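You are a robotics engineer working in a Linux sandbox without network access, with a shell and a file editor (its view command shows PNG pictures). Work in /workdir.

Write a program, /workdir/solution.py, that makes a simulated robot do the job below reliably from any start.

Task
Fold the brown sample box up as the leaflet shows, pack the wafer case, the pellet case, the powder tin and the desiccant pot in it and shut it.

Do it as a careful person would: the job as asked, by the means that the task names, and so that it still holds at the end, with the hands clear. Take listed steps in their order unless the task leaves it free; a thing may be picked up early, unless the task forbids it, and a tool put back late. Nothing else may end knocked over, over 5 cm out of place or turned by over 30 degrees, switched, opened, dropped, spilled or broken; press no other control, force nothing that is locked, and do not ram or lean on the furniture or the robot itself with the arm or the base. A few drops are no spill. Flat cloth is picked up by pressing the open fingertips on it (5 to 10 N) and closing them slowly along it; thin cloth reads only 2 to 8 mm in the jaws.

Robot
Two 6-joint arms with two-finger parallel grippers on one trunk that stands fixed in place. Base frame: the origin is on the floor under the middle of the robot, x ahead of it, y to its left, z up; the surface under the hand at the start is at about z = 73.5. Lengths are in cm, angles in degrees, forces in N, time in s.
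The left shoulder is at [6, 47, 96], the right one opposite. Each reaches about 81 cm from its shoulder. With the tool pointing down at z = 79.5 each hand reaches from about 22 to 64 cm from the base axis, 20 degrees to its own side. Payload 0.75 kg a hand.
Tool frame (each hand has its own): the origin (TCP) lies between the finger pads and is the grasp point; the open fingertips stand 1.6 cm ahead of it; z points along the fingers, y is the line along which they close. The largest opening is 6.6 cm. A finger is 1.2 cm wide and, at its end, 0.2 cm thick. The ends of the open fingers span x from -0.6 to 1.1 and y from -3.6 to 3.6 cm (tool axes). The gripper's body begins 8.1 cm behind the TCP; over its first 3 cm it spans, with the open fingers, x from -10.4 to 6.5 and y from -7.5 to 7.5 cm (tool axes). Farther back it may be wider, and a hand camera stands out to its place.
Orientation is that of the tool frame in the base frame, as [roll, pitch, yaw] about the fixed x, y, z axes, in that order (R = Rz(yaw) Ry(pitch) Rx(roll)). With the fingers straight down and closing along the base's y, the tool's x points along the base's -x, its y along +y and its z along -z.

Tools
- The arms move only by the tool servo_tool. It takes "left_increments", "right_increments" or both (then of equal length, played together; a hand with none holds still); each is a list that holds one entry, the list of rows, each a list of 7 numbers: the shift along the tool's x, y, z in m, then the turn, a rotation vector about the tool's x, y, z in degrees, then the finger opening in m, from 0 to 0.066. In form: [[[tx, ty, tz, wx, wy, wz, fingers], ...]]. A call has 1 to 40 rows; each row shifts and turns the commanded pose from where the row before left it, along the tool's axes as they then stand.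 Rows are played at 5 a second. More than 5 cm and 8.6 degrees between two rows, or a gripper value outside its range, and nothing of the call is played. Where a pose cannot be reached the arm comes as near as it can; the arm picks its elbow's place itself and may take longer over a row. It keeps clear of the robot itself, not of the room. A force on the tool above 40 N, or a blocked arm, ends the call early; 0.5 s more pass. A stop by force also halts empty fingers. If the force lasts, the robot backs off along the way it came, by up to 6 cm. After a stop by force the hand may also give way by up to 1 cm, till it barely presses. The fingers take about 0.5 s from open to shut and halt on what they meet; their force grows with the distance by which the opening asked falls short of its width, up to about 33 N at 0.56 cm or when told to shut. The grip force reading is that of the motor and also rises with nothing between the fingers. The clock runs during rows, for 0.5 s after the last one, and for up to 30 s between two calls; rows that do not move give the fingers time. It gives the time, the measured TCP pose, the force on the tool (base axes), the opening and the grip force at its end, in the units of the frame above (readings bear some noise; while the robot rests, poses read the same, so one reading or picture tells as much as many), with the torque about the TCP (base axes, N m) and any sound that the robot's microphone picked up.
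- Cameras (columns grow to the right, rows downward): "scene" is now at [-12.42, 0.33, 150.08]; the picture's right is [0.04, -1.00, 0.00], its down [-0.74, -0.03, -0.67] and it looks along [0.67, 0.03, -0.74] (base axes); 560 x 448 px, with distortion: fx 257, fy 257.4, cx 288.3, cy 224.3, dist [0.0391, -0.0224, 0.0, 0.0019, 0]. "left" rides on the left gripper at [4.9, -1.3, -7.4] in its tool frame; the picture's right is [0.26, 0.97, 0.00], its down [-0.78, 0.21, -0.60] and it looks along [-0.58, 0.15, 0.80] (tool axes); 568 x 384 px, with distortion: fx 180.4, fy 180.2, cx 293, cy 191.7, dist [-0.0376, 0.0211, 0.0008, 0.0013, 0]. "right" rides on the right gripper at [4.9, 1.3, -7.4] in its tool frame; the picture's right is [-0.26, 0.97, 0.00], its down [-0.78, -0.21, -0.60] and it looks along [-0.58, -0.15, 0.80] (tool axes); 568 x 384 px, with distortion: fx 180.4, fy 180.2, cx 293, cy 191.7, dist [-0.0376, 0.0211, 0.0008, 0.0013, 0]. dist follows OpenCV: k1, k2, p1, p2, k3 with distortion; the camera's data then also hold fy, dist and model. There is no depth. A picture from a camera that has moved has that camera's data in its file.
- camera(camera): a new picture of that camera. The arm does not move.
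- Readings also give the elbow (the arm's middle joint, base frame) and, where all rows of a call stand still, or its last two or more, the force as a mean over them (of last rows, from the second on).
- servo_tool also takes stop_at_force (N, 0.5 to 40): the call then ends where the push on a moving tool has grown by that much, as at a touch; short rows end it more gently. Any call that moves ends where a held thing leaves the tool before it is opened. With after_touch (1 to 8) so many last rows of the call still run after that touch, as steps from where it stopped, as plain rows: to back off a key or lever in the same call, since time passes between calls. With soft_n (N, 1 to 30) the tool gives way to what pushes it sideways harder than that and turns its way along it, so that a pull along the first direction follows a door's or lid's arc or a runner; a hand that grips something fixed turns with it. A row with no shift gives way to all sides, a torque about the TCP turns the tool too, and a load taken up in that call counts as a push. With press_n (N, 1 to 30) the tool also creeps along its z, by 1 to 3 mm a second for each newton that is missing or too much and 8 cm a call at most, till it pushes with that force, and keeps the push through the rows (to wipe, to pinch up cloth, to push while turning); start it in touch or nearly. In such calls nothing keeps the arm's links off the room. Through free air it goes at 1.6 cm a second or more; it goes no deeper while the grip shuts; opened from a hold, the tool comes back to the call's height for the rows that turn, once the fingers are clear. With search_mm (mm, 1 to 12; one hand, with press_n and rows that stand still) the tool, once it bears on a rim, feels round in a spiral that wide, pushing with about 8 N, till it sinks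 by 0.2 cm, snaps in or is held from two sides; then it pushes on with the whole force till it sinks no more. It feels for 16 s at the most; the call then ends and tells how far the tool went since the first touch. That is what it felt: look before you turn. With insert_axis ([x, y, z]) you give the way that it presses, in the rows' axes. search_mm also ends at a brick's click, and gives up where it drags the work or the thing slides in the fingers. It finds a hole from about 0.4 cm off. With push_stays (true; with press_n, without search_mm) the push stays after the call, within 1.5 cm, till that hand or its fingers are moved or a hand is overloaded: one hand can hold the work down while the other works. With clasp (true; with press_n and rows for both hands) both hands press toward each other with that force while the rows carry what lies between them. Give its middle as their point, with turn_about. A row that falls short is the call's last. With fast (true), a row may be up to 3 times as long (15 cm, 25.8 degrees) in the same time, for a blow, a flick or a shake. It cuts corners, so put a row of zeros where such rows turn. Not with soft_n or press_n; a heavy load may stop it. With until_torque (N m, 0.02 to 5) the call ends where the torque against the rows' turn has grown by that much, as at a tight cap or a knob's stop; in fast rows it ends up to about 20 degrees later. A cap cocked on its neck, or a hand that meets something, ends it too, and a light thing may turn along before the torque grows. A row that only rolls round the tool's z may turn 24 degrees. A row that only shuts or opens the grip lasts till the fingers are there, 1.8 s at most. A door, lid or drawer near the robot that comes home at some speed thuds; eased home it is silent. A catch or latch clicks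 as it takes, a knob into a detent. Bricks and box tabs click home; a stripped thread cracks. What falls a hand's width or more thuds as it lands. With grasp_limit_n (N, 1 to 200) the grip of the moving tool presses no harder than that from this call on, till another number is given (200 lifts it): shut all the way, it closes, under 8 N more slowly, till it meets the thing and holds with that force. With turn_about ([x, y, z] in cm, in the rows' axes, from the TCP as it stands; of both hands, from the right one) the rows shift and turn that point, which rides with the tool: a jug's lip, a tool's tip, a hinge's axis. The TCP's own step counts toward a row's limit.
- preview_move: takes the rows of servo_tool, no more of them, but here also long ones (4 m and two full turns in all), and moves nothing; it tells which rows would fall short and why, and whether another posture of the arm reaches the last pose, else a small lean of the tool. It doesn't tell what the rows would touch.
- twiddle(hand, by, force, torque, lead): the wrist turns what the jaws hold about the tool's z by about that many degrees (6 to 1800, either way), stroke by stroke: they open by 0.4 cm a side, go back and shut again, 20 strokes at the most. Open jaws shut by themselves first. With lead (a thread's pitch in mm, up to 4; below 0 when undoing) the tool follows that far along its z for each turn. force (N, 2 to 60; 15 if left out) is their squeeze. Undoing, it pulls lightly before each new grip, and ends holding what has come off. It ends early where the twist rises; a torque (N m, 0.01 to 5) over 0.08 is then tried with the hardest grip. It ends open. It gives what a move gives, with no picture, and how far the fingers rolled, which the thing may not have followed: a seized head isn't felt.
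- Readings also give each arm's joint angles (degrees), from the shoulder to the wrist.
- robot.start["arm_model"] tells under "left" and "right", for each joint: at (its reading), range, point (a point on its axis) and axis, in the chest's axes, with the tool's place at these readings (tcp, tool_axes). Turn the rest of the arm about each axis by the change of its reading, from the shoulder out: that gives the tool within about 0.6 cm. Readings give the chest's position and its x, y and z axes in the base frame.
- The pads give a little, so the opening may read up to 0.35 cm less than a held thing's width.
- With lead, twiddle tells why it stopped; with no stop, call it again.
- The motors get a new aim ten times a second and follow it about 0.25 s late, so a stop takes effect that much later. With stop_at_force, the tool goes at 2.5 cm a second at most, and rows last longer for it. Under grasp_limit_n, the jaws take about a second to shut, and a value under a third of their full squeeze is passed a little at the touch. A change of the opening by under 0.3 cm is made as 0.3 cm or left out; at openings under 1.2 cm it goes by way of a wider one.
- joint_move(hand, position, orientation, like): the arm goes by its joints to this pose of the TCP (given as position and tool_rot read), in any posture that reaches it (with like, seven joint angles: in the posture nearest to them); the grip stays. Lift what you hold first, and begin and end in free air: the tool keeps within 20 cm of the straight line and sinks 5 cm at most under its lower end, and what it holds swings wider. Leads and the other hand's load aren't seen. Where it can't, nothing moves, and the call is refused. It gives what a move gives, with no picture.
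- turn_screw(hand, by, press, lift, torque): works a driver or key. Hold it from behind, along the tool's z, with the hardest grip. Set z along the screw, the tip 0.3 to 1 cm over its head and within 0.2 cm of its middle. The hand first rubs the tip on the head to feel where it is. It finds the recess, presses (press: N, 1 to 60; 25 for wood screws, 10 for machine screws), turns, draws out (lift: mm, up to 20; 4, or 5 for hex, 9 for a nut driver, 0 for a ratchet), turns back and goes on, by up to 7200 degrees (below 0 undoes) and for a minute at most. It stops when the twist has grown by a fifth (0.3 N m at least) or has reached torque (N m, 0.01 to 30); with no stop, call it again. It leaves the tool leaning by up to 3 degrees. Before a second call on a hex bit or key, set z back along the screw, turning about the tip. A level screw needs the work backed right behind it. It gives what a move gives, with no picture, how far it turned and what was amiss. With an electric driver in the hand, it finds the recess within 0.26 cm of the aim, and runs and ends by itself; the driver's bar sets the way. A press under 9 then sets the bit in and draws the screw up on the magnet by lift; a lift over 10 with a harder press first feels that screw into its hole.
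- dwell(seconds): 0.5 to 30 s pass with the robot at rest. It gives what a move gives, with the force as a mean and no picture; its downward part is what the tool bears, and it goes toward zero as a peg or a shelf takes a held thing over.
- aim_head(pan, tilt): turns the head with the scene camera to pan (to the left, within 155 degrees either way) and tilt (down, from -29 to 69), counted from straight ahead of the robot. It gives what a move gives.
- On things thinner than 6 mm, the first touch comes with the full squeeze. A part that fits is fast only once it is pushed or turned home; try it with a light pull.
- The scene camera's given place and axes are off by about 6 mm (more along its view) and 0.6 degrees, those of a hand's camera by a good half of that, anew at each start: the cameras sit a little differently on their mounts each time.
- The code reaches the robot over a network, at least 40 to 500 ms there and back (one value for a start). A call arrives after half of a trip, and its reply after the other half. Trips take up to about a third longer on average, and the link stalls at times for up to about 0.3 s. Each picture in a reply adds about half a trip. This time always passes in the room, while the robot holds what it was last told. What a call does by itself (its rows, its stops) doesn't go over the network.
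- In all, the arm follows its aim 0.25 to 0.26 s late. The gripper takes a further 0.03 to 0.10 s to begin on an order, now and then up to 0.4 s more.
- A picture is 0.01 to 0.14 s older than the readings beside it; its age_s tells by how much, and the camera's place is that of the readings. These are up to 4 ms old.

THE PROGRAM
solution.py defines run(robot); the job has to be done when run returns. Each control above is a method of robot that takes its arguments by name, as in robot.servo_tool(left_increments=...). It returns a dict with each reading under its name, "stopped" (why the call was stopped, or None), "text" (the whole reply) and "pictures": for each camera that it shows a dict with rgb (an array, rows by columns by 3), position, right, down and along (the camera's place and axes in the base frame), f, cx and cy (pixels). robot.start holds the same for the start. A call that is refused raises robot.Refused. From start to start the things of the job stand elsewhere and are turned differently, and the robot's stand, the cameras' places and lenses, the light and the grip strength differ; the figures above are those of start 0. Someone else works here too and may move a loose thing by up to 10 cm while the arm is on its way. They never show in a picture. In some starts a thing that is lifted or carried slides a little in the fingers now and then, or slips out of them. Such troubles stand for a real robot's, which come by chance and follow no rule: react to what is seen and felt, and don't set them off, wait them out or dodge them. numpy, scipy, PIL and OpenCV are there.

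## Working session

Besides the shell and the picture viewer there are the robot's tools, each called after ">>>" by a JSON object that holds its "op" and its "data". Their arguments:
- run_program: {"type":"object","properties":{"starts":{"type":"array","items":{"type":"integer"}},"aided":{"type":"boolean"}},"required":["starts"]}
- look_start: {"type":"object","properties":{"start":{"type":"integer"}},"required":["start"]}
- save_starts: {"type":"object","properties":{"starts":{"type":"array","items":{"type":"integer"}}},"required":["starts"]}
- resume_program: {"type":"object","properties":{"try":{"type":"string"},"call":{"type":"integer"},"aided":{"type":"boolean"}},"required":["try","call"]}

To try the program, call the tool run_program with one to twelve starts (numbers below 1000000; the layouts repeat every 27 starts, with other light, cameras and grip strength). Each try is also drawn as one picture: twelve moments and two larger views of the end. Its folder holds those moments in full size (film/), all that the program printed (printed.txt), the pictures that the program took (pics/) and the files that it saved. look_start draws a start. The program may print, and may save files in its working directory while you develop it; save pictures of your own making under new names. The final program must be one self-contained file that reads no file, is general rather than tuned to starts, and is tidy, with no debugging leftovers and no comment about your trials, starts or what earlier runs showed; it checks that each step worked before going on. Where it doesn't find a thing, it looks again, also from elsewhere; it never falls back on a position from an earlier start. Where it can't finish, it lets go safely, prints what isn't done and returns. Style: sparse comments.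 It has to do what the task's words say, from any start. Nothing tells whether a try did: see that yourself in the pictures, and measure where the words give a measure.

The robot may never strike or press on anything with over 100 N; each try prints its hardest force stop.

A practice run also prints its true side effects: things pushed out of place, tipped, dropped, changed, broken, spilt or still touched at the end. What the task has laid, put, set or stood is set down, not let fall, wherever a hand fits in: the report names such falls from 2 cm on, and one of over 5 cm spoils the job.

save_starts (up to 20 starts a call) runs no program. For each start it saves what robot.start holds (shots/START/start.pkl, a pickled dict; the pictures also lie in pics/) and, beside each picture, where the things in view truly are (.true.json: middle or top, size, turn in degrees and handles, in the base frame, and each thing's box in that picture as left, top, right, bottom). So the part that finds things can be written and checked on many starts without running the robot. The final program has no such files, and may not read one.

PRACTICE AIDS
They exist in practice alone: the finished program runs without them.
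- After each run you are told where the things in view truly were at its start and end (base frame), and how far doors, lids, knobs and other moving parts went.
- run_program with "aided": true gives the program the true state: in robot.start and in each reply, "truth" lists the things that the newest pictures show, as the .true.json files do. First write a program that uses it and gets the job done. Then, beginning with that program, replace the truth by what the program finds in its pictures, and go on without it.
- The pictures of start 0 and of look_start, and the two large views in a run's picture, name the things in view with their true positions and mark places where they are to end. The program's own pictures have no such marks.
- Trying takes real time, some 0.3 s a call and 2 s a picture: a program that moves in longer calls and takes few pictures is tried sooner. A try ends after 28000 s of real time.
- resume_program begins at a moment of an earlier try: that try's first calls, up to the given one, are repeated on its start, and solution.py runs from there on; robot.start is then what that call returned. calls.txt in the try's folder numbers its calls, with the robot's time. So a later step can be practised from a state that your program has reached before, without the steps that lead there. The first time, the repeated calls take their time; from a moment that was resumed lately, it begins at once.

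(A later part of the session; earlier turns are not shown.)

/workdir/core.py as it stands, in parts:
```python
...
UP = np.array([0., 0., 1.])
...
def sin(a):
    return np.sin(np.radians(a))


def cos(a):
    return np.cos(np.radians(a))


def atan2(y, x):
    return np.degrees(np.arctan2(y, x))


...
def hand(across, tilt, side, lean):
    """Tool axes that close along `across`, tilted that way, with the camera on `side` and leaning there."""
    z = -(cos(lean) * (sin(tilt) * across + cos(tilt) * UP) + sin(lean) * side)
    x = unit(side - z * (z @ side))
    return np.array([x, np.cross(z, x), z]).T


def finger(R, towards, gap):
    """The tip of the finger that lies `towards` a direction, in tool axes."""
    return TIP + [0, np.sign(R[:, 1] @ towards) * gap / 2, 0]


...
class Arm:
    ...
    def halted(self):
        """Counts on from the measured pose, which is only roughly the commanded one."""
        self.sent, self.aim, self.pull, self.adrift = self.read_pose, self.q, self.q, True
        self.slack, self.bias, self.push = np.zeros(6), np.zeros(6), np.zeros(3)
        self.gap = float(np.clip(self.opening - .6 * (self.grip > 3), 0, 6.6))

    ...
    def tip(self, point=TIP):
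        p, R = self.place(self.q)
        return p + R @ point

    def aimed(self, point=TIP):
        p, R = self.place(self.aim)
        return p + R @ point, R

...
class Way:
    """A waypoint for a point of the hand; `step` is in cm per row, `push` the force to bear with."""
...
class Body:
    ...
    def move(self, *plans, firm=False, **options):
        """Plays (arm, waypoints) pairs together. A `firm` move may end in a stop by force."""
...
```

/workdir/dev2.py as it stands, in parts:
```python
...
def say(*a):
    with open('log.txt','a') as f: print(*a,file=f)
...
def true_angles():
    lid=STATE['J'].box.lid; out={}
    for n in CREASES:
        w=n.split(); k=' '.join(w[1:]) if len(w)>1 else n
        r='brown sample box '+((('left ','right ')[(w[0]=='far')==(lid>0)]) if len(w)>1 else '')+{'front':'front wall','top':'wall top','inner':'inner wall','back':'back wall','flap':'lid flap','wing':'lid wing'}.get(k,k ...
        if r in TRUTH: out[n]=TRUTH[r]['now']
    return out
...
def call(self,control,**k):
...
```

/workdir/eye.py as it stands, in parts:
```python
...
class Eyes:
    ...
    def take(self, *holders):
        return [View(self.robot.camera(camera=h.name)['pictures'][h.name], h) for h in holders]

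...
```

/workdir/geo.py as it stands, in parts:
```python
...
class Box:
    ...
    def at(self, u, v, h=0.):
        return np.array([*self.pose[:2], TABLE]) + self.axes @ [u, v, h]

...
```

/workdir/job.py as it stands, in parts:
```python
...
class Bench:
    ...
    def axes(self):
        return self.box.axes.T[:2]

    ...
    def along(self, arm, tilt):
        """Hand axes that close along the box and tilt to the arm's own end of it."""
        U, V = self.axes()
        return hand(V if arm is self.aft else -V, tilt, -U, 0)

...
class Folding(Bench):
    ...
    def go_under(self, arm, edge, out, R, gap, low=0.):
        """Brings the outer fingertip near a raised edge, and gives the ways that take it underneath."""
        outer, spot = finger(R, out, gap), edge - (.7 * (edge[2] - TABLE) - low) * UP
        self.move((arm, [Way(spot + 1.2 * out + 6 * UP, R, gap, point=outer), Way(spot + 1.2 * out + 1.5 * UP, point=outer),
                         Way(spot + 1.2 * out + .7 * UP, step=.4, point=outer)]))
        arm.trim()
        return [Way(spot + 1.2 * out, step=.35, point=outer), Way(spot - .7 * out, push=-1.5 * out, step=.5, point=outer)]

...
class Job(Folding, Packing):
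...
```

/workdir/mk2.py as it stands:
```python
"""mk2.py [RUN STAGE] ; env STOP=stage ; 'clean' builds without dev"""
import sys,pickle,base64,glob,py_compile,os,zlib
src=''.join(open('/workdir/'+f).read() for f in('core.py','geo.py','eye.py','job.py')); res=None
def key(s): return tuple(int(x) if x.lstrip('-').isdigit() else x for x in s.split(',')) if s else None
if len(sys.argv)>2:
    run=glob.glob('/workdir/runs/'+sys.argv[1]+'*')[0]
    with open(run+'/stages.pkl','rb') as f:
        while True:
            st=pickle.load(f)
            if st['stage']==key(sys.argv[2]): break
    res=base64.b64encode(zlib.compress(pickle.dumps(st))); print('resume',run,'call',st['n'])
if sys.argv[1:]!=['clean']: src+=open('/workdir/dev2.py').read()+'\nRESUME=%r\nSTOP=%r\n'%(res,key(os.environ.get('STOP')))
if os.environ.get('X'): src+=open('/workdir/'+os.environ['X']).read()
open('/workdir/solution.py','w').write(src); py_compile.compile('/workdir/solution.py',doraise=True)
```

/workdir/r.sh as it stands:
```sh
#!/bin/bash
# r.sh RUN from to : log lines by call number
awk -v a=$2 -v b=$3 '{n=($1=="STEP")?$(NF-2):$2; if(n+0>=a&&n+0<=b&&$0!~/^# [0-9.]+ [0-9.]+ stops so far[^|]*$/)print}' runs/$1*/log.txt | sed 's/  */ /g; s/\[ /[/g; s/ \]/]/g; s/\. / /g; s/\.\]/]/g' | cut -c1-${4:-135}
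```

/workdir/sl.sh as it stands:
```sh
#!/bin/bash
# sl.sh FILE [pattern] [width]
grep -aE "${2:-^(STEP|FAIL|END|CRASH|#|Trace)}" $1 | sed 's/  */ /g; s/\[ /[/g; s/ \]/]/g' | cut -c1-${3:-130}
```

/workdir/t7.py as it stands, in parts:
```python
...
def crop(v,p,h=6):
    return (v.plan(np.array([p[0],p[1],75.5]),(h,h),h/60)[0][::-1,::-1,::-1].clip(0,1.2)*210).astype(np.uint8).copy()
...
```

```bash
cd /workdir && ./r.sh 039_start79 105 146 150 | sed 's/ aim \[[^]]*\]//; s/^ *//' | cut -c1-110; ./r.sh 039_start66 82 95 150 | sed 's/ aim \[[^]]*\]//; s/^ *//' | cut -c1-110
```

```text
105 178.1 r err [-0.03 -0.46 -0.7] push [0 0 0] F [-3 -1 3] gap 6.6 0.1 z 0.09 0.74
106 180.1 r err [-0.04 0.01 -0.12] push [0 0 -16] F [5 3 20] gap 6.52 0.0 z -0.12 0.51
107 181.3 r err [-0.07 0.01 -0.03] push [0 0 -16] F [5 5 12] gap 6.6 0.1 z 0.12 0.12
108 182.6 r err [0.02 0.01 -0.05] push [0 0 -16] F [-7 -7 16] gap 6.6 0.0 z -0.08 0.09
109 184.3 r err [-0.08 -0.02 -0.1] push [0 0 -16] F [6 3 18] gap 6.28 9.6 z -0.15 0.06
110 185.7 r err [-0 0.01 0.08] push [-4 0 -16] F [8 2 14] gap 6.24 9.4 z 0.55 0.16
: 110 fS=7
111 187.4 r err [-0.04 0.04 0.04] push [-4 0 -16] F [2 -2 14] gap 6.2 10.1 z 1.04 0.13
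: 111 fS=14
112 189.2 r err [-0.56 0.24 -0.15] push [-4 0 -16] F [3 1 14] gap 4.52 0.0 z 1.18 0.16
: 112 fS=0
113 190.9 r err [-0.32 0.37 -0.47] push [0 0 0] F [1 0 -4] gap 6.44 0.0 z 3.99 2.51
114 194.7 l err [-0.38 -0 -0.46] push [0 0 0] F [5 -3 -3] gap 0.0 26.0 z 11.54 11.54
114 194.7 r err [0.06 0.58 0.31] push [0 0 0] F [7 4 -3] gap 6.44 0.0 z 11.08 13.54
LOOK 117 3 0.94 [42.7 -5.8 -4.6] d [0.5 0.4 0.4] fS=0/0 fFE=0/0 fBE=0/0
STEP pinch_up 37 call 117 t 194.7
118 199.7 r err [-0.27 0.13 -0.52] push [0 0 0] F [1 2 2] gap 6.44 0.1 z 0.29 0.92
119 201.6 r err [-0.03 -0.27 -0.11] push [0 0 -16] F [0 0 21] gap 6.36 0.0 z -0.12 0.55
120 202.8 r err [-0.04 -0.11 -0.04] push [0 0 -16] F [7 7 12] gap 6.44 0.3 z 0.12 0.10
121 204.0 r err [0 0.08 0] push [0 0 -16] F [-7 -4 18] gap 6.44 0.8 z -0.03 0.11
122 205.8 r err [-0.11 0.09 0.01] push [0 0 -16] F [-4 -3 19] gap 6.16 9.8 z -0.06 0.14
123 207.2 r err [0.03 -0.05 -0.02] push [-4 0 -16] F [7 3 13] gap 6.16 9.7 z 0.53 0.15
: 123 fS=7
124 208.5 r err [-0.02 -0.04 -0.05] push [-4 0 -16] F [4 -0 14] gap 6.1 9.8 z 1.02 0.13
: 124 fS=13
125 209.7 r err [-0.61 -0.02 -0.25] push [-4 0 -16] F [5 2 14] gap 4.86 0.1 z 1.19 0.11
: 125 fS=0
126 211.5 r err [-0.13 -0.14 -0.66] push [0 0 0] F [2 1 -5] gap 6.48 0.2 z 3.80 2.31
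127 215.2 l err [-0.26 -0.09 -0.33] push [0 0 0] F [5 -2 -1] gap 0.0 26.0 z 11.67 11.67
127 215.2 r err [0.14 -0 0.06] push [0 0 0] F [6 5 -1] gap 6.48 0.0 z 10.85 13.27
LOOK 130 3 0.94 [42.8 -5.8 -4.5] d [0.5 0.4 0.5] fS=0/0 fFE=0/0 fBE=0/0
STEP pinch_up 37 call 130 t 215.2
131 220.2 r err [-0.2 -0.41 -0.87] push [0 0 0] F [-6 -5 3] gap 6.48 0.1 z -0.10 0.60
132 222.2 r err [-0.17 0.31 -0.08] push [0 0 -16] F [1 0 18] gap 6.4 0.1 z -0.08 0.59
133 223.3 r err [0.05 -0.05 -0.11] push [0 0 -16] F [6 5 10] gap 6.52 1.5 z 0.10 0.06
134 224.5 r err [-0.01 0.11 0.03] push [0 0 -16] F [-12 -9 17] gap 6.52 1.7 z 0.01 0.11
135 226.3 r err [-0.06 0.12 0.03] push [0 0 -16] F [-9 -7 18] gap 6.28 9.4 z -0.01 0.13
136 227.7 r err [-0.09 -0.05 -0.1] push [-4 0 -16] F [6 1 14] gap 6.24 9.7 z 0.45 0.07
: 136 fS=6
137 229.0 r err [-0.29 0.11 -0.06] push [-4 0 -16] F [-0 -2 7] gap 5.58 0.0 z 0.99 0.15
: 137 fS=0
138 230.8 r err [-0.24 0.22 -0.72] push [0 0 0] F [-4 -3 -2] gap 6.48 0.1 z 3.36 2.40
139 234.6 l err [-0.21 0.03 -0.28] push [0 0 0] F [2 -1 -2] gap 0.0 26.3 z 11.72 11.72
139 234.6 r err [0.24 0.49 0.43] push [0 0 0] F [8 5 -2] gap 6.48 0.1 z 11.20 13.66
LOOK 142 3 0.95 [43.2 -5.6 -3.9] d [0.5 0.4 0.1] fS=0/0 fFE=0/0 fBE=-5/0
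STEP fold_side 1 call 142 t 234.6
143 239.1 l err [0 0.16 -0.03] push [0 0 -7] F [-3 2 16] gap 0.0 26.3 z 0.32 0.32
143 239.1 r err [0.03 -0.09 -0.17] push [0 0 -7] F [-2 -2 11] gap 0.0 23.9 z 0.18 0.18
144 242.5 l err [0.16 0.14 0.01] push [-4 -2 -8] F [9 -1 8] gap 0.0 25.9 z 0.33 0.33
144 242.5 r err [0.09 -0.12 -0.03] push [-5 -2 -10] F [8 2 7] gap 0.0 23.9 z 0.15 0.15
145 244.5 l err [0.1 0.4 -0.61] push [0 0 0] F [7 -3 -2] gap 0.0 25.8 z 11.39 11.39
145 244.5 r err [0.17 -0.02 -0.33] push [0 0 0] F [6 5 -2] gap 0.0 23.5 z 11.67 11.67
82 123.4 r err [-0.06 -0.35 -0.65] push [0 0 0] F [4 2 2] gap 6.6 0.1 z 0.16 0.78
83 125.4 r err [-0.1 -0.32 -0.05] push [0 0 -16] F [5 2 21] gap 6.47 0.0 z -0.06 0.60
84 126.6 r err [0.03 0.05 0.03] push [0 0 -16] F [7 6 12] gap 6.6 0.0 z 0.24 0.24
85 127.8 r err [0.03 -0.05 -0.07] push [0 0 -16] F [-7 -6 18] gap 6.6 0.1 z -0.03 0.18
86 129.6 r err [-0.1 -0.07 -0.12] push [0 0 -16] F [3 1 19] gap 6.11 9.9 z -0.10 0.15
87 131.5 r err [-0 0.02 0.01] push [-4 0 -16] F [9 4 14] gap 6.11 11.4 z 0.53 0.19
: 87 fS=8
88 132.7 r err [0.04 -0 0.04] push [-4 0 -16] F [7 1 16] gap 6.04 9.7 z 1.08 0.25
: 88 fS=14
89 134.4 r err [-0.05 0.02 0.01] push [-4 0 -16] F [6 2 15] gap 6.01 10.2 z 1.60 0.21
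: 89 fS=21
90 136.2 r err [-0.3 0.17 -0.14] push [-4 0 -16] F [2 -0 10] gap 4.42 0.0 z 1.72 0.31
: 90 fS=7
91 138.0 r err [-0.3 0.03 -0.81] push [0 0 0] F [-1 0 -6] gap 6.44 0.1 z 4.26 2.23
92 141.8 l err [-0.29 -0.14 -0.18] push [0 0 0] F [4 -2 -1] gap 0.0 22.6 z 11.82 11.82
92 141.8 r err [0.16 0.65 0.12] push [0 0 0] F [7 5 -2] gap 6.44 0.0 z 10.89 13.35
: 92 nS=78
LOOK 95 3 0.86 [42.3 -5.8 -4.1] d [0.5 0.1 0.9] nFE=-30/-25 nBE=-31/-26 fS=0/7 fFE=0/0 fBE=0/0
STEP pinch_up 37 call 95 t 141.8
```

```bash
cd /workdir && ./r.sh 039_start66 158 190 130; echo; ./r.sh 039_start55 168 192 130 | grep -aE '^ :|#'
```

```text
LOOK 160 3 0.93 [41.8 -4.7 -7.4] d [0.4 0.1 -0.4] front=1/-0 top=3/0 inner=8/12 nS=77/79 nFE=84/79 fS=68/66
  161 285.3 r aim [3.5 -19 10] err [-0.16 -0.05 -0.47] push [0 0 0] F [1 0 2] gap 6.2 0.1 z 7.92 11.15
  162 293.9 l aim [-8.2 0.5 0.6] err [-0.16 -0.03 0.42] push [0 0 -18] F [-2 4 26] gap 0.2 26.5 z 0.99 1.05
 : 162 nS=75
  163 295.5 r aim [3.5 -17.23 2.07] err [-0.43 -0.38 -0.71] push [0 0 0] F [-4 -3 4] gap 3.99 0.0 z 0.32 2.40
  164 301.3 r aim [3.5 -6.69 10.19] err [-0.01 -0.1 0.11] push [0 2 -0] F [-7 -6 1] gap 4.03 0.6 z 9.23 11.37
 : 164 front=72 top=8 inner=24 nFE=84
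  165 303.1 l aim [-8.1 0.5 0.6] err [0.1 -0.09 0.5] push [0 0 -18] F [-6 9 26] gap 0.2 26.2 z 1.10 1.10
 : 165 nS=91 nFE=89
  166 305.1 r aim [3.5 -3.59 7.42] err [0.03 0.27 0.28] push [0 2 -5] F [-6 -5 5] gap 0.92 0.0 z 7.49 7.92
 : 166 front=90 top=18 inner=45 fFE=104
  167 306.5 r aim [3.5 -3.12 4.54] err [0.09 0.45 1.72] push [-0 -1 -6] F [-14 -11 24] gap 0.96 0.3 z 6.13 6.40
 : 167 inner=59 nFE=150 fS=74 fFE=113
  168 309.3 r aim [3.5 -17 7] err [0.28 0.27 0.12] push [0 0 0] F [7 3 -5] gap 0.96 0.0 z 6.81 7.43
 : 168 front=37 top=5 inner=24 nFE=88 fFE=80
LOOK 171 3 0.73 [42 -4.8 -7] d [0.4 0 0] front=39/37 top=12/5 inner=14/24 nS=77/91 fS=76/74
  172 311.0 r aim [3.5 -19 7] err [0.17 0.16 0.12] push [0 0 0] F [6 2 -5] gap 0.96 0.0 z 6.81 7.43
  173 314.9 r aim [3.5 -6.77 5.28] err [0.23 -0.3 -0.07] push [0 1 -4] F [-7 -6 4] gap 6.01 0.0 z 3.62 6.79
 : 173 front=91 top=17 inner=50 fFE=99
  174 316.1 r aim [3.5 -6.58 3.84] err [0.43 -0.14 1.11] push [-0 -1 -6] F [-13 -12 20] gap 6.01 0.2 z 3.90 6.00
 : 174 inner=63 nFE=137 fS=77 fFE=103
  175 317.1 r aim [3.5 -6.8 3.07] err [0.45 0.4 1.7] push [-0 -3 -6] F [-13 -8 23] gap 5.05 0.1 z 4.28 5.25
 : 175 inner=75 nFE=127 fS=80
  176 318.1 r aim [3.5 -6.68 2.25] err [0.41 0.08 0.61] push [-1 -6 -4] F [-6 -1 11] gap 3.23 1.8 z 2.76 2.95
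 : 176 top=25 inner=117 nFE=90 fS=85 fFE=90
  177 319.9 r aim [3.5 -7.33 1.3] err [0.43 0.48 1.21] push [0 2 0] F [-4 -5 12] gap 1.88 6.0 z 2.50 2.51
 : 177 top=34 inner=123
  178 322.2 r aim [3.5 -7.33 1.7] err [0.54 0.13 0.62] push [0 2 3] F [-1 -3 -2] gap 0.86 28.7 z 2.32 2.32
 : 178 top=54
  179 324.2 r aim [3.5 -7.33 0.8] err [0.43 0 -0.03] push [0 2 -22] F [0 -1 19] gap 0.89 13.7 z 0.77 0.77
 : 179 top=59 fS=88
  180 326.4 r aim [3.5 -7.33 1.7] err [0.28 -0.03 -0.43] push [0 2 3] F [7 6 -11] gap 0.82 29.3 z 1.28 1.27
 : 180 inner=120
  181 328.4 r aim [3.5 -7.33 0.8] err [0.31 -0.13 -0.07] push [0 2 -22] F [3 0 21] gap 0.82 15.3 z 0.73 0.73
  182 330.6 r aim [3.5 -7.33 1.7] err [0.21 -0.06 -0.52] push [0 2 3] F [6 2 -10] gap 0.82 29.3 z 1.19 1.18
  183 332.6 r aim [3.5 -7.33 0.8] err [0.26 -0.14 -0.07] push [0 2 -22] F [-2 -4 22] gap 0.86 15.2 z 0.73 0.73
  184 335.0 r aim [3.5 -7.33 8] err [0.05 -0.12 -0.31] push [0 0 0] F [0 1 -5] gap 3.04 0.0 z 7.71 7.67
 : 184 front=52 top=34 inner=70 fS=76 fFE=80
  185 336.4 r aim [-0.57 -12 12] err [0.27 0.2 0.18] push [0 0 0] F [6 4 -2] gap 3.04 0.0 z 11.61 12.75
  186 338.9 l aim [-8.1 3 9] err [-0.38 0.33 -0.9] push [0 0 0] F [6 -8 -4] gap 3.0 0.1 z 8.14 8.05
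 : 186 nS=79 nFE=81
  187 342.4 l aim [-4.94 24 12] err [-0.26 -0.03 -0.38] push [0 0 0] F [6 -4 -4] gap 3.0 0.0 z 12.17 11.07
  187 342.4 r aim [-0.57 -12 12] err [0.12 0.15 0.13] push [0 0 0] F [4 4 -2] gap 3.04 0.1 z 11.56 12.70
LOOK 190 3 0.93 [42.1 -4.9 -7.7] d [0.4 0.1 0.3] front=52/51 top=44/34 inner=61/70 nS=79/79 fS=78/75
STEP lock_front call 190 t 342.4

 : 172 nS=75
 : 174 front=74 top=10 inner=19 nFE=85 fFE=83
 : 175 nS=90 nFE=89
 : 176 front=91 top=37 inner=29 fS=72 fFE=107
 : 177 front=87 top=82 fS=91 fFE=99
 : 178 front=36 top=30 inner=10 fS=76 fFE=79
 : 183 front=89 top=54 inner=17 fFE=105
 : 184 top=77 inner=24 fS=90 fFE=109
 : 185 front=85 top=85 inner=41 fFE=91
 : 186 front=88 top=97 inner=52
 : 187 inner=64
 : 188 top=91 inner=70
 : 190 top=78 inner=89
 : 191 top=70 inner=104
 : 192 top=74
```

```bash
cd /workdir && f(){ echo == $1; ./r.sh $1 $2 $3 150 | grep -aE '^ :|LOOK| r aim' | sed 's/ aim \[[^]]*\]//; s/^ *//; s/ z [-0-9. ]*$//; s/push \[[^]]*\] //' | cut -c1-110 | tr '\n' '~' | sed 's/~: [0-9]*/ =>/g' | tr '~' '\n'; }; f 039_start75 200 211; f 039_start79 283 294; f 039_start55 167 178; f 039_start54 180 191; f 037_start69 272 281
```

```text
== 039_start75
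200 355.5 r err [-0.03 0 -0.12] F [6 6 -2] gap 6.22 0.0
LOOK 203 3 0.95 [41.2 -4.9 -7.8] d [-0.4 0.3 0.2] front=1/-0 top=3/-0 inner=8/13 nS=80/80 fS=68/68
204 357.6 r err [-0.16 -0.18 -0.26] F [2 -0 2] gap 6.22 0.1 => nS=75
206 367.3 r err [-0.29 -0.42 -0.34] F [-2 -1 3] gap 4.01 0.1
207 373.1 r err [0.04 0.14 0.07] F [-5 -6 0] gap 4.05 0.8 => front=76 top=7 inner=24 nFE=85 fFE=83 => nS=91 nFE=89
209 376.9 r err [-0.11 0.15 0.04] F [-5 -5 6] gap 0.9 0.1 => front=91 top=23 inner=43 fFE=105
210 378.3 r err [-0 0.4 1.62] F [-15 -13 24] gap 0.99 1.5 => inner=58 nFE=150 fS=75 fFE=112
211 381.1 r err [0.24 0.19 0.18] F [6 2 -5] gap 0.94 0.0 => front=37 top=7 inner=23 nFE=88 fFE=78
== 039_start79
283 500.9 r err [-0.15 0.03 -0.13] F [7 5 -2] gap 6.2 0.1
LOOK 286 3 0.95 [41.6 -5.9 -8.1] d [0.5 0.4 0.9] front=1/-0 top=3/1 inner=8/11 nS=71/77 nFE=90/81 fS=66/66
287 502.9 r err [0.15 -0.01 -0.15] F [1 -0 3] gap 6.2 0.0 => nS=75
289 512.8 r err [-0.16 0.07 -0.23] F [-1 -0 2] gap 3.98 0.1
290 518.6 r err [0.13 -0.28 -0.19] F [-5 -6 1] gap 4.0 0.3 => front=72 top=8 inner=23 nFE=84 fFE=81 => nS=90 nFE=89
292 522.4 r err [0.03 0.05 0.05] F [-6 -4 5] gap 0.9 0.0 => front=91 top=26 inner=38 fS=69 fFE=106
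293 523.8 r err [0.06 0.24 1.37] F [-14 -10 25] gap 0.96 0.7 => top=30 inner=53 nFE=150 fS=76 fFE=116
294 526.6 r err [-0 0.06 -0.03] F [6 2 -5] gap 0.96 0.1 => front=37 top=12 inner=25 nFE=87 fFE=77
== 039_start55
167 344.6 r err [-0.15 0.14 -0.22] F [7 4 -2] gap 6.21 0.0
LOOK 170 3 0.95 [41.5 -5.6 -6.8] d [0.4 0.4 0.2] front=0/-0 top=2/1 inner=7/9 nS=77/78 nFE=89/79 fS=70/68
171 347.1 r err [0.15 -0.26 -0.34] F [1 2 1] gap 6.21 0.1 => nS=75
173 358.1 r err [-0.32 -0.32 -0.3] F [-5 -2 3] gap 4.02 0.0
174 364.0 r err [0.17 -0.13 -0.09] F [-7 -5 0] gap 4.05 0.7 => front=74 top=10 inner=19 nFE=85 fFE=83 => nS=90 nFE=89
176 368.1 r err [-0 0.08 -0.04] F [-6 -5 5] gap 0.97 0.0 => front=91 top=37 inner=29 fS=72 fFE=107
177 369.6 r err [0.01 -0.21 -0.27] F [-6 -4 4] gap 0.95 0.0 => front=87 top=82 fS=91 fFE=99
178 372.5 r err [0.25 0.08 -0.06] F [6 1 -6] gap 0.97 0.1 => front=36 top=30 inner=10 fS=76 fFE=79
== 039_start54
180 398.1 r err [-0.14 0.34 0.01] F [1 -1 -1] gap 0.0 25.4
LOOK 183 3 0.96 [41.3 5.1 8.3] d [0.1 0.2 0.3] front=1/-0 top=3/1 inner=8/10 nS=81/81 nFE=89/81 nBE=84/88 fS=6
185 410.6 r err [-0.19 -0.07 0.35] F [-5 -7 28] gap 0.18 29.6 => nS=75 => front=74 top=10 inner=20
188 420.8 r err [0.09 -0.1 0.34] F [-7 -10 27] gap 0.18 30.0 => nS=91 nFE=89 => front=91 top=31 inner=33 fFE=106 => top=56 inner=46 nFE=93 fS=89 fFE=117 => front=37 top=20 inner=15 nFE=88 fS=77 fFE=82
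== 037_start69
: 272 nS=75
273 607.4 r err [-0.03 -0.16 -0.39] F [-4 -2 4] gap 4.02 0.1
274 613.6 r err [0.11 0.16 0.13] F [-7 -5 1] gap 4.06 0.4 => front=76 top=21 inner=7 => nS=91 nFE=89
276 618.1 r err [0.15 0.31 0.28] F [-4 -4 5] gap 0.97 0.0 => front=90 top=48 inner=13 fFE=108
277 619.8 r err [0.11 0.24 0.28] F [-6 -3 8] gap 0.97 0.1 => front=88 top=87 fS=92 fFE=115
278 622.9 r err [0.21 0.13 -0.05] F [6 2 -4] gap 1.01 0.1 => front=36 top=33 inner=-1 fS=78 fFE=83
LOOK 281 3 0.82 [41.5 -6.4 -5.6] d [0.4 -0.1 -0.6] front=38/36 top=30/33 inner=3/-1 nS=81/91 nBE=84/88 fS=79/7
```

```bash
cd /workdir && sed -n 165,169p runs/039_start66/calls.txt | cut -c1-200; ./r.sh 039_start54 243 290 150 | grep -aE 'STEP|FAIL|LOOK|#|^ :' | cut -c1-130; ./sl.sh runs/039_start58/log.txt '^(STEP|FAIL|LOOK)' 150 | sed -n '18,36p'
```

```text
165 303.1 s servo_tool
166 305.1 s servo_tool
167 306.5 s servo_tool
168 309.3 s servo_tool
169 309.4 s camera
LOOK 243 3 0.96 [41.4 12.3 -5.5] d [-0 0.2 0.5] fFE=83/90 fW=0/7
STEP pinch_up 37 call 243 t 536.6
 : 249 fW=15
 : 250 fW=22
 : 251 fW=28
 : 252 fW=34
 : 253 fW=30
 : 254 fW=35
 : 255 fW=13
LOOK 259 3 0.95 [40.4 12.6 -6.7] d [-0.1 0.3 0.3] fFE=83/90 fW=13/13
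 : 263 fW=62
 : 264 fW=84
 : 265 fW=70
LOOK 270 3 0.96 [40.6 12.4 -6.6] d [-0 0.3 0.4] fFE=83/90 fW=73/70
STEP fold_wing 1 call 270 t 596.9
LOOK 276 3 0.96 [41.5 12.3 -7.3] d [-0 0.3 0.7] fFE=83/90 fW=73/70
 : 280 fW=98
 : 281 fW=86
 : 282 fW=71
LOOK 287 3 0.96 [41.6 12 -7.2] d [-0.1 0.2 0.8] fFE=83/90 fW=74/71
STEP fold_wing 1 call 287 t 639.1
FAIL pinch_up check
LOOK 104 3 0.95 [42.4 -5.7 -4.] d [-0.3 0.2 0.] fS=0/4 fFE=0/0 fBE=0/0
STEP pinch_up 37 call 104 t 199.4
FAIL pinch_up check
LOOK 118 3 0.94 [41.8 -5.6 -4.9] d [-0.3 0.1 0.1] fS=0/7 fFE=0/0 fBE=0/0
STEP pinch_up 37 call 118 t 227.7
LOOK 135 3 0.95 [41.1 -5.3 -5.7] d [-0.2 0.2 0.3] nFE=-33/-29 fS=11/14 fFE=0/0 fBE=0/0
LOOK 146 3 0.94 [40.9 -5.7 -7.2] d [-0.3 0.2 -0.2] nBE=-36/-32 fS=80/77 fFE=-12/-10 fBE=-13/-10
STEP fold_ears back call 146 t 291.7
LOOK 156 3 0.28 [40.9 -5.7 -7.2] d [5.4 0.9 -9.2] nS=82/80 nBE=84/-30 fS=80/78 fBE=84/-7
FAIL fold_ears the box is not where it was
STEP regroup call 156 t 324.2
STEP make_room call 157 t 329.5
LOOK 159 1 0.26 [40.9 -5.7 -7.2] d [5.4 0.9 -9.2] nS=82/80 nBE=84/-30 fS=80/78 fBE=84/-7
LOOK 159 1 0.83 [35.4 -6.5 2.5] d [-0.1 0.1 0.5] nS=82/80 nBE=-27/-30 fS=80/78 fBE=-5/-7
LOOK 163 3 0.92 [35.2 -6.5 2.3] d [-0.3 0.1 0.3] nS=82/80 nBE=-27/-30 fS=79/78 fBE=-8/-7
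STEP fold_ears back call 163 t 339.0
LOOK 169 3 0.94 [42.4 -7.4 -1.3] d [-0.3 0.1 -0.3] nS=81/80 nBE=-32/-30 fS=79/76 fBE=-10/-7
LOOK 178 3 0.40 [42.4 -7.4 -1.3] d [5.7 1.8 -7.3] nS=81/80 nBE=84/-30 fS=79/77 fBE=84/-7
```

```bash
cd /workdir && ./r.sh 039_start54 260 267 150 | sed 's/^ *//'; ./r.sh 039_start54 277 283 150 | sed 's/^ *//'; echo; ./r.sh 039_start58 147 153 150 | sed 's/^ *//';  ./r.sh 039_start58 170 175 150 | sed 's/^ *//'
```

```text
260 573.0 r aim [12.7 23 7] err [-0.16 -0.05 -0.41] push [0 0 0] F [-11 -5 1] gap 5.52 0.1 z 5.53 7.64
261 578.6 l aim [-2.5 16.5 0.35] err [-0.15 0.12 -0.09] push [0 0 -22] F [1 -3 26] gap 0.0 23.7 z 0.26 0.26
262 580.5 r aim [10.94 23 1.93] err [0.11 -0.11 -0.45] push [0 0 0] F [-3 -2 3] gap 4.0 0.1 z 0.73 2.24
263 584.0 r aim [7.31 23 2.98] err [0.45 0.62 0.04] push [-4 0 2] F [12 3 -3] gap 4.07 1.9 z 2.67 3.37
: 263 fW=62
264 587.5 r aim [2.94 23 0.9] err [-1.92 0.06 -0.16] push [-1 0 -16] F [-10 -6 26] gap 3.77 0.0 z 0.35 1.12
: 264 fW=84
265 589.9 r aim [6.89 23 8.17] err [-0.32 0.19 -0.49] push [0 0 0] F [1 1 -3] gap 4.0 0.2 z 7.32 8.04
: 265 fW=70
266 593.4 r aim [1 30 12] err [-0.17 0.44 -0.14] push [0 0 0] F [7 4 -2] gap 4.0 0.0 z 11.12 12.61
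267 596.9 l aim [-1.83 -12 12] err [-0.43 -0.3 -0.44] push [0 0 0] F [7 -2 -2] gap 0.0 24.1 z 11.56 11.56
267 596.9 r aim [1 30 12] err [-0.28 0.43 -0.19] push [0 0 0] F [6 3 -3] gap 4.0 0.0 z 11.07 12.56
277 615.6 r aim [12.7 23 7] err [-0.15 0.01 -0.56] push [0 0 0] F [-11 -4 2] gap 0.0 23.8 z 6.44 6.44
278 621.0 l aim [-2.5 16.5 0.35] err [-0.29 0.03 -0.14] push [0 0 -22] F [3 -2 29] gap 0.0 23.8 z 0.21 0.21
279 623.0 r aim [11.98 23 1.67] err [0.08 -0.08 -0.2] push [0 0 0] F [-2 -2 2] gap 0.0 23.4 z 1.47 1.47
280 626.3 r aim [9.28 23 2.63] err [-1.06 -0.14 -0.62] push [-4 1 2] F [9 5 -4] gap 0.0 24.0 z 2.01 2.01
: 280 fW=98
281 629.8 r aim [4.91 23 0.55] err [-2.14 -0.27 -0.18] push [-1 0 -16] F [-10 -6 29] gap 0.0 23.2 z 0.37 0.37
: 281 fW=86
282 632.0 r aim [8.86 23 7.82] err [-0.2 0.2 -0.57] push [0 0 0] F [1 1 -4] gap 0.0 23.8 z 7.25 7.25
: 282 fW=71
283 635.5 r aim [1 30 12] err [-0.08 0.37 -0.34] push [0 0 0] F [6 4 -2] gap 0.0 23.5 z 11.66 11.66

147 298.2 r aim [-0 -5 0.35] err [0.16 -0.39 0.87] push [0 0 -18] F [1 1 2] gap 0.0 21.6 z 1.22 1.22
148 307.3 l aim [7.42 3.35 3.28] err [-0.87 0.68 -0.92] push [0 0 0] F [-9 8 1] gap 0.0 21.6 z 2.37 2.37
: 148 fBE=-7
149 308.4 l aim [7.42 3.35 3.28] err [-0.24 0.24 -1.09] push [0 0 0] F [-8 7 3] gap 0.0 21.7 z 2.20 2.20
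150 310.8 l aim [5.15 9.49 8.67] err [-0.21 0.57 -1.4] push [0 0 0] F [0 -1 -5] gap 0.0 22.0 z 7.27 7.27
151 318.2 l aim [-7.33 3.35 3.26] err [0.1 0.28 -1.03] push [0 0 0] F [6 -6 -4] gap 0.0 22.4 z 2.23 2.23
: 151 nBE=-30
152 320.5 l aim [-5.05 9.49 8.59] err [0.01 0.25 -1.04] push [0 0 0] F [-1 -0 -4] gap 0.0 22.2 z 7.54 7.54
153 324.2 l aim [-3.95 24 12] err [-0.16 0.21 -0.56] push [0 0 0] F [8 -4 -3] gap 0.0 22.7 z 11.44 11.44
153 324.2 r aim [0.57 -12 12] err [-0.01 0.19 2.45] push [0 0 0] F [6 4 -3] gap 0.0 21.9 z 14.45 14.45
170 358.0 r aim [-0 -5 0.35] err [0.06 -0.31 0.77] push [0 0 -18] F [0 0 2] gap 0.0 22.5 z 1.12 1.12
171 366.9 l aim [7.43 3.35 3.29] err [-0.06 0.51 -1.07] push [0 0 0] F [-10 9 2] gap 0.0 23.0 z 2.22 2.22
172 369.5 l aim [5.17 9.49 8.69] err [-0.02 0.49 -1.15] push [0 0 0] F [4 -4 -5] gap 0.0 22.9 z 7.54 7.54
173 377.0 l aim [-7.37 3.35 3.27] err [0.14 0.42 -0.99] push [0 0 0] F [5 -5 -2] gap 0.0 22.9 z 2.29 2.29
174 379.4 l aim [-5.1 9.49 8.63] err [0.03 0.37 -0.85] push [0 0 0] F [2 -4 -3] gap 0.0 23.0 z 7.77 7.77
175 383.1 l aim [-2.97 24 12] err [0.01 0.27 -0.75] push [0 0 0] F [7 -4 -3] gap 0.0 22.7 z 11.25 11.25
175 383.1 r aim [-2.16 -12 12] err [0.14 0.33 2.58] push [0 0 0] F [7 4 -2] gap 0.0 22.1 z 14.58 14.58
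```

```bash
cd /workdir && ./r.sh 039_start58 135 146 150 | sed 's/^ *//'; grep -a '^#' runs/039_start58/log.txt | head; sed -n 135,146p runs/039_start58/calls.txt | tr '\n' ';'
```

```text
LOOK 135 3 0.95 [41.1 -5.3 -5.7] d [-0.2 0.2 0.3] nFE=-33/-29 fS=11/14 fFE=0/0 fBE=0/0
136 267.2 r aim [13.95 -4.5 7] err [0.4 0.51 1.98] push [0 0 0] F [-30 -13 8] gap 6.48 0.0 z 7.87 10.08
137 272.4 l aim [-2 5 0.35] err [0.02 -0.03 -0.19] push [0 0 -18] F [-0 0 24] gap 0.0 22.1 z 0.16 0.16
138 274.5 r aim [12.2 -4.5 1.95] err [0.94 0.9 3.46] push [0 0 0] F [-3 -2 3] gap 4.0 0.1 z 4.77 6.05
139 278.5 r aim [8.11 -4.5 3.76] err [0.31 -0.84 -0.28] push [-5 0 3] F [14 4 -3] gap 4.05 2.3 z 3.11 3.84
: 139 fS=61
140 282.0 r aim [2.75 -4.5 2.3] err [0.56 -0.83 0.15] push [-6 1 -13] F [10 1 20] gap 4.02 1.7 z 2.12 2.76
: 140 fS=145 fFE=-22 fBE=-22
141 285.0 r aim [8.25 -4.5 8.67] err [-0.36 -0.55 -0.84] push [0 0 0] F [0 0 -5] gap 4.0 0.1 z 7.47 8.20
: 141 fS=77 fFE=-10 fBE=-10
142 288.5 r aim [0.14 -12 12] err [-0.22 -0.6 -0.35] push [0 0 0] F [7 4 -2] gap 4.0 0.1 z 10.93 12.36
143 291.7 l aim [-3.45 24 12] err [-0.26 0.23 -0.77] push [0 0 0] F [6 -4 -4] gap 0.0 21.7 z 11.23 11.23
143 291.7 r aim [0.14 -12 12] err [-0.3 -0.69 -0.39] push [0 0 0] F [6 4 -1] gap 4.0 0.1 z 10.90 12.32
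LOOK 146 3 0.94 [40.9 -5.7 -7.2] d [-0.3 0.2 -0.2] nBE=-36/-32 fS=80/77 fFE=-12/-10 fBE=-13/-10
STEP fold_ears back call 146 t 291.7
135 263.4 s camera;136 267.2 s servo_tool;137 272.4 s servo_tool;138 274.5 s servo_tool;139 278.5 s servo_tool;140 282.0 s servo_tool;141 285.0 s servo_tool;142 288.5 s servo_tool;143 291.7 s servo_tool;144 292.1 s camera;145 292.7 s camera;146 293.4 s camera;
```

```bash
cd /workdir && cat > x2.py <<'E'

def xrun(self):
    self.box.pose=np.array([41.8,-4.7,-7.4]); STATE['n']=166
    self.body.call('dwell',seconds=.5)
    for a in self.body.arms: a.halted()
    self.aft.gap=0; self.fore.gap=1
    self.eyes.take(*self.eyes.holders)
    p=self.fore.aimed()[0]; V=self.axes()[1]
    for k in (.3,.6,1):
        self.move((self.fore,[Way(p+k*(.3*V-3.2*UP),self.along(self.fore,28-13*k))]),firm=True)
        self.eyes.take(self.aft)
    self.eyes.take(self.fore,self.eyes.head)
Job.run=xrun
E
X=x2.py python3 mk2.py 039_start66 lock_front
```

```text
resume /workdir/runs/039_start66 call 144
```

>>> {"op": "resume_program", "data": {"try": "039_start66", "call": 166, "aided": true}}

```text
start 66: the program ran to its end; ended at 310 s after 12 calls; force stops 0; side effects: courier box inner is still touched; courier box left side is still touched; picture: runs/040_start66/film.png
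truly, at the start (base frame, cm): brown sample box middle [51.0, 2.3, 73.6], turned -7.0 degrees; wafer case middle [39.4, 34.0, 74.4], turned -35.0 degrees; brown sample box inside top [51.0, 2.5, 73.8], turned -7.0 degrees; pellet case middle [47.2, 39.7, 74.4], turned 147.0 degrees; powder tin middle [46.0, -33.7, 74.5], turned 106.0 degrees; desiccant pot middle [59.3, -25.0, 74.5], turned 70.0 degrees; brown sample box left front ear middle [39.3, -6.5, 73.6], turned to -0.0 degrees (shut 90.0, open 0.0); brown sample box left side middle [40.5, 3.6, 73.6], turned to -0.0 degrees (shut 90.0, open 0.0); brown sample box wall top middle [49.4, -10.4, 73.6], turned to -0.0 degrees (shut 90.0, open 0.0); brown sample box inner wall middle [49.1, -13.1, 73.6], turned to 0.0 degrees (shut 90.0, open 0.0); brown sample box front wall middle [49.8, -7.7, 73.6], turned to -0.0 degrees (shut 90.0, open 0.0); brown sample box left lid wing middle [44.0, 23.3, 73.6], turned to 0.0 degrees (shut 90.0, open 0.0); brown sample box left back ear middle [41.8, 13.6, 73.6], turned to 0.0 degrees (shut 90.0, open 0.0); brown sample box lid middle [53.4, 21.8, 73.6], turned to 0.0 degrees (shut 90.0, open 0.0); brown sample box back wall middle [52.3, 12.3, 73.6], turned to -0.0 degrees (shut 90.0, open 0.0); brown sample box lid flap middle [54.6, 30.8, 73.6], turned to 0.0 degrees (shut 90.0, open 0.0)
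truly, at the end (base frame, cm): brown sample box middle [41.6, -4.8, 73.6], turned -7.0 degrees; wafer case middle [39.4, 34.0, 74.4], turned -35.0 degrees; brown sample box inside top [41.7, -4.6, 73.8], turned -7.0 degrees; powder tin middle [46.0, -33.7, 74.5], turned 106.0 degrees; desiccant pot middle [59.3, -25.0, 74.5], turned 70.0 degrees; brown sample box left side middle [33.6, -3.8, 76.1], turned to 90.5 degrees (shut 90.0, open 0.0); brown sample box inner wall middle [41.1, -9.5, 79.3], turned to 56.3 degrees (shut 90.0, open 0.0); brown sample box wall top middle [40.8, -12.0, 78.8], turned to 26.0 degrees (shut 90.0, open 0.0); brown sample box left front ear middle [34.4, -8.7, 76.0], turned to 150.3 degrees (shut 90.0, open 0.0); brown sample box left back ear middle [37.2, 3.6, 76.0], turned to 81.3 degrees (shut 90.0, open 0.0); brown sample box front wall middle [40.7, -12.3, 76.1], turned to 92.5 degrees (shut 90.0, open 0.0); brown sample box right side middle [50.4, -5.8, 76.0], turned to 75.2 degrees (shut 90.0, open 0.0); brown sample box right back ear middle [48.7, 2.3, 76.6], turned to 78.9 degrees (shut 90.0, open 0.0); brown sample box back wall middle [42.9, 5.2, 73.6], turned to 0.2 degrees (shut 90.0, open 0.0); brown sample box left lid wing middle [34.6, 16.2, 73.7], turned to 0.2 degrees (shut 90.0, open 0.0); brown sample box lid middle [44.0, 14.7, 73.7], turned to -0.2 degrees (shut 90.0, open 0.0)
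truly, parts that move: brown sample box left front ear turns from 90 (shut) to 0 (open) degrees: -0 at the start, -40 to 156.9 on the way, 150.3 at the end; brown sample box left side turns from 90 (shut) to 0 (open) degrees: -0 at the start, -0 to 151.2 on the way, 90.5 at the end; brown sample box wall top turns from 90 (shut) to 0 (open) degrees: -0 at the start, -0 to 26 on the way, 26 at the end; brown sample box inner wall turns from 90 (shut) to 0 (open) degrees: 0 at the start, -0.1 to 56.3 on the way, 56.3 at the end; brown sample box front wall turns from 90 (shut) to 0 (open) degrees: -0 at the start, -0.2 to 92.5 on the way, 92.5 at the end; brown sample box left lid wing turns from 90 (shut) to 0 (open) degrees: 0 at the start, 0 to 0.3 on the way, 0.2 at the end; brown sample box left back ear turns from 90 (shut) to 0 (open) degrees: 0 at the start, -40 to 160.8 on the way, 81.3 at the end; brown sample box lid turns from 90 (shut) to 0 (open) degrees: 0 at the start, -0.2 to 0.1 on the way, -0.2 at the end
```

```bash
cd /workdir && ./r.sh 040_start66 160 200 150 | sed 's/^ *//'; ls runs/040_start66/pics | grep png; cat > sh4.py <<'E'
import sys
from PIL import Image
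o=Image.new('RGB',(1136,384*((len(sys.argv)-1)//2)))
for i,f in enumerate(sys.argv[2:]):
    im=Image.open('runs/%s/pics/%s.png'%(sys.argv[1],f)) if '/' not in f else Image.open('runs/%s/%s'%(sys.argv[1],f)).resize((568,384))
    if 'scene' in f: im=im.crop((150,110,434,302)).resize((568,384),Image.LANCZOS)
    o.paste(im,((i%2)*568,(i//2)*384))
o.save('v/a.png')
E
```

```text
: 167 front=90 top=18 inner=46 nS=91 nFE=90 nBE=81 fS=68 fFE=104 fBE=79
171 307.7 r aim [3.55 -3.19 6.71] err [-0.01 0.2 0.21] push [0 0 0] F [-6 -6 6] gap 0.92 0.1 z 6.73 7.11
: 171 inner=53
173 308.7 r aim [3.55 -3.1 5.75] err [-0.01 0.37 0.72] push [0 0 0] F [-10 -9 12] gap 0.96 0.7 z 6.30 6.64
: 173 top=23 inner=55 nFE=116 fS=73
175 309.7 r aim [3.55 -2.98 4.47] err [0.11 0.45 1.77] push [0 0 0] F [-14 -15 23] gap 1.06 2.3 z 6.10 6.39
: 175 nFE=150
202_left.png
203_right.png
204_scene.png
206_left.png
208_left.png
210_left.png
211_right.png
212_scene.png
```

```bash
cd /workdir && python3 sh4.py 040_start66 202_left 210_left 211_right 212_scene
```

```text
(no output)
```

View /workdir/v/a.png

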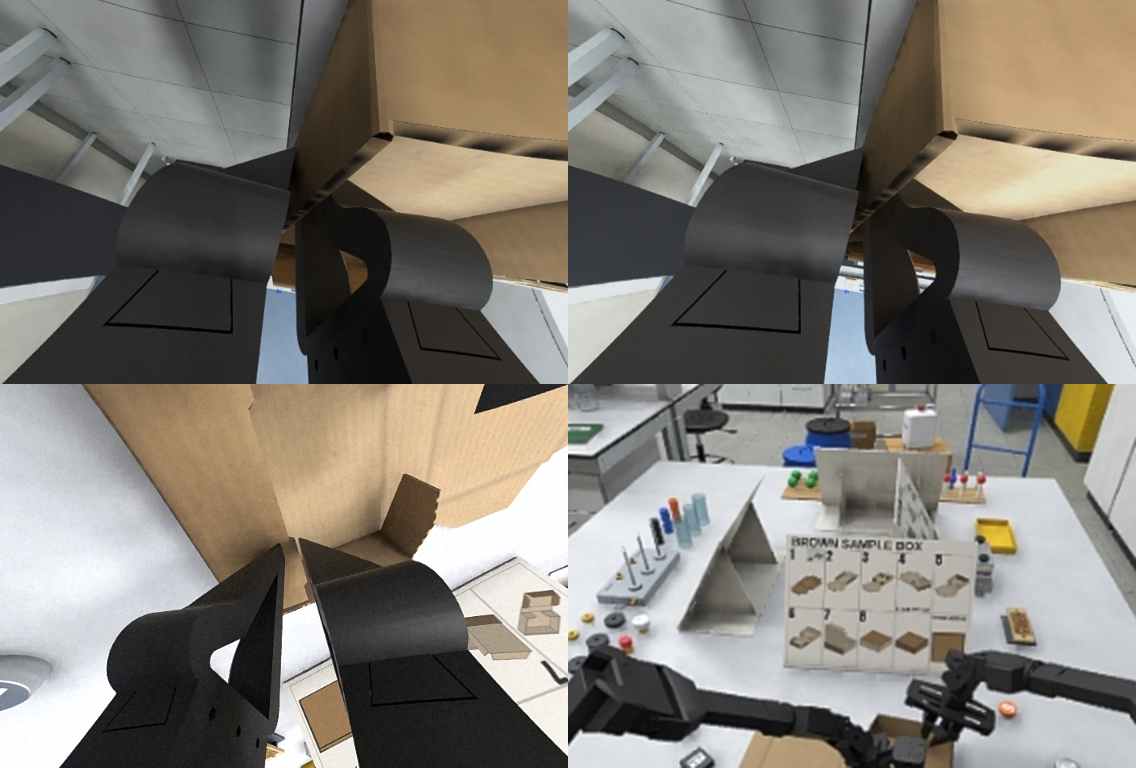

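```bash
cd /workdir && for r in 66 55 75; do echo == $r; awk '/STEP fold_ears back/{p=1} /STEP lock_front/{p=0} p' runs/039_start$r/log.txt | grep -aE '^ :|LOOK|STEP' | sed 's/  */ /g; s/\[[^]]*\]//g' | cut -c1-100; done;  awk '/STEP fold_ears back/{p=1} /STEP lock_front/{p=0} p' runs/039_start66/log.txt | grep -aE '^ \.' | sed 's/  */ /g; s/\[ /[/g; s/ gap.*//; s/push \[[^]]*\]//' | cut -c1-100 | head -18
```

```text
== 66
STEP fold_ears back call 122 t 193.7
 : 124 fS=68 fBE=148
 : 125 fBE=155
 : 126 fBE=79
 : 127 nS=68 nBE=161
 : 128 nBE=82
LOOK 132 3 0.90  d  nS=55/68 nFE=-30/-25 nBE=84/82 fS=69/66 fBE=79/79
STEP fold_ears front call 132 t 222.6
 : 134 fFE=148
 : 135 fFE=157
 : 136 fFE=80
 : 138 nFE=157
 : 139 nFE=80
 : 140 nS=79
LOOK 144 3 0.93  d  nS=60/79 nFE=84/80 fS=68/66 fFE=82/80
== 55
STEP fold_ears back call 132 t 251.3
 : 134 fS=69 fBE=147
 : 135 fBE=155
 : 136 fBE=80
 : 137 nBE=168
 : 138 nBE=86
LOOK 142 3 0.96  d  nS=78/79 nFE=-28/-24 nBE=84/86 fS=70/67 fBE=78/80
STEP fold_ears front call 142 t 281.2
 : 144 fFE=145
 : 145 fS=66 fFE=154
 : 146 fFE=79
 : 148 nS=67 nFE=158
 : 149 nFE=81
 : 150 nS=79
LOOK 154 3 0.96  d  nS=79/79 nFE=89/81 fS=70/68 fFE=81/79
== 75
STEP fold_ears back call 165 t 266.3
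 : 167 fS=68 fBE=147
 : 168 fBE=155
 : 169 fBE=79
 : 170 nBE=169
 : 171 nBE=87
LOOK 175 3 0.95  d  nS=81/80 nBE=84/87 fS=70/68 fBE=79/79
STEP fold_ears front call 175 t 295.0
 : 177 fFE=146
 : 178 fFE=154
 : 179 fFE=78
 : 181 nS=67 nFE=157
 : 182 nFE=80
 : 183 nS=80
LOOK 187 3 0.96  d  nS=80/80 nFE=83/80 fS=69/68 fFE=80/78
 . 123 198.4 r aim [0. -5. 0.35] err [0.14 -0.11 -0.12]  F [0. -0. 24.]
 . 124 207.0 l aim [7.43 3.35 3.29] err [-0.93 0.54 -0.51]  F [-7. 8. 2.]
 . 125 207.8 l aim [7.43 3.35 3.29] err [-0.34 0.22 -0.63]  F [-8. 8. 3.]
 . 126 209.9 l aim [5.17 9.49 8.69] err [-0.2 0.18 -0.95]  F [3. -2. -5.]
 . 127 217.2 l aim [-7.39 3.35 3.28] err [0.1 0.46 -0.69]  F [6. -7. -4.]
 . 128 219.2 l aim [-5.12 9.49 8.64] err [-0.31 0.15 -0.74]  F [0. -1. -5.]
 . 129 222.6 l aim [-3.79 24. 12. ] err [-0.33 0.04 -0.39]  F [4. -2. -3.]
 . 129 222.6 r aim [-0.04 -12. 12. ] err [-0.26 -0.27 -0.72]  F [5. 4. -3.]
 . 133 228.2 l aim [-0. 3.3 0.35] err [-0.21 0.08 -0.13]  F [-5. 3. 21.]
 . 134 236.8 r aim [7.44 -3.45 3.29] err [-1.05 -0.62 -0.6 ]  F [-7. -4. 2.]
 . 135 237.6 r aim [7.44 -3.45 3.29] err [-0.46 -0.15 -0.8 ]  F [-7. -4. 2.]
 . 136 239.8 r aim [5.21 -9.51 8.68] err [-0.38 -0.25 -0.85]  F [1. 0. -4.]
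 . 137 243.6 r aim [10.4 -4.5 8.3] err [-0.29 -0.27 -1.22]  F [1. 0. -5.]
 . 138 251.0 r aim [-7.44 -3.45 3.29] err [0.14 -0.19 -0.46]  F [2. 1. 4.]
 . 139 253.1 r aim [-5.21 -9.51 8.68] err [-0.19 -0.08 -0.59]  F [0. 1. -6.]
 . 140 256.9 r aim [-10.4 -4.5 8.3] err [-0.05 -0.18 -0.65]  F [0. 0. -4.]
 . 141 260.2 l aim [-3.82 24. 12. ] err [-0.16 0.14 -0.43]  F [7. -4. -4.]
 . 141 260.2 r aim [-0.2 -12. 12. ] err [-0.32 -0.18 -0.67]  F [-1. -0. -5.]
```

```bash
cd /workdir; cat > x3.py <<'E'

def sweep(self, arm, name, hinge, out, side, length, width, top, early, late):
    hinge, out, side = self.box.at(*hinge), self.box.axes @ [*out, 0], self.box.axes @ [*side, 0]
    R, S = (hand(out, tilt, side, lean) for tilt, lean in (early, late))
    start, low = min(self.box.angle[name], 40), .45 * sin(early[1])
    gap = 4 * (start < 40)
    outer = finger(R, out, gap)
    def arc(a, R=None, step=.8, f=3., r=length - 1.1):
        normal = cos(a) * UP - sin(a) * out
        return Way(hinge + (.12 + low * abs(cos(a))) * UP + r * (cos(a) * out + sin(a) * UP) - .12 * normal, R, push=f * normal, step=step, point=outer)
    ways = self.go_under(arm, hinge + length * (cos(start) * out + sin(start) * UP), out, R, gap, low)
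    self.move((arm, ways + [arc(22, step=.5, r=length - .9), arc(38, step=.6), arc(60, S, .6)]))
    for a in 75,90,105,120,135,150,160,170,150,130,110,90:
        self.move((arm,[arc(a,step=.4)]),firm=True); d=arm.tip(outer)-hinge-.12*UP
        say('ARC',a,'at %.0f r %.2f v %.2f'%(atan2(d[2],d@out)%360,np.hypot(d[2],d@out),d@side),'true %.0f'%true_angles()[name],'F',(arm.force@np.array([out,side,UP]).T).round(0))
        if a in (90,120,150): self.eyes.take(self.fore)
    self.move((arm,[arc(60,f=0),Way(arc(60).p+5*UP,point=outer)]))
    raise SystemExit
Folding.sweep=sweep
E
X=x3.py python3 mk2.py 039_start54 fold_wing,1
```

```text
resume /workdir/runs/039_start54 call 210
```

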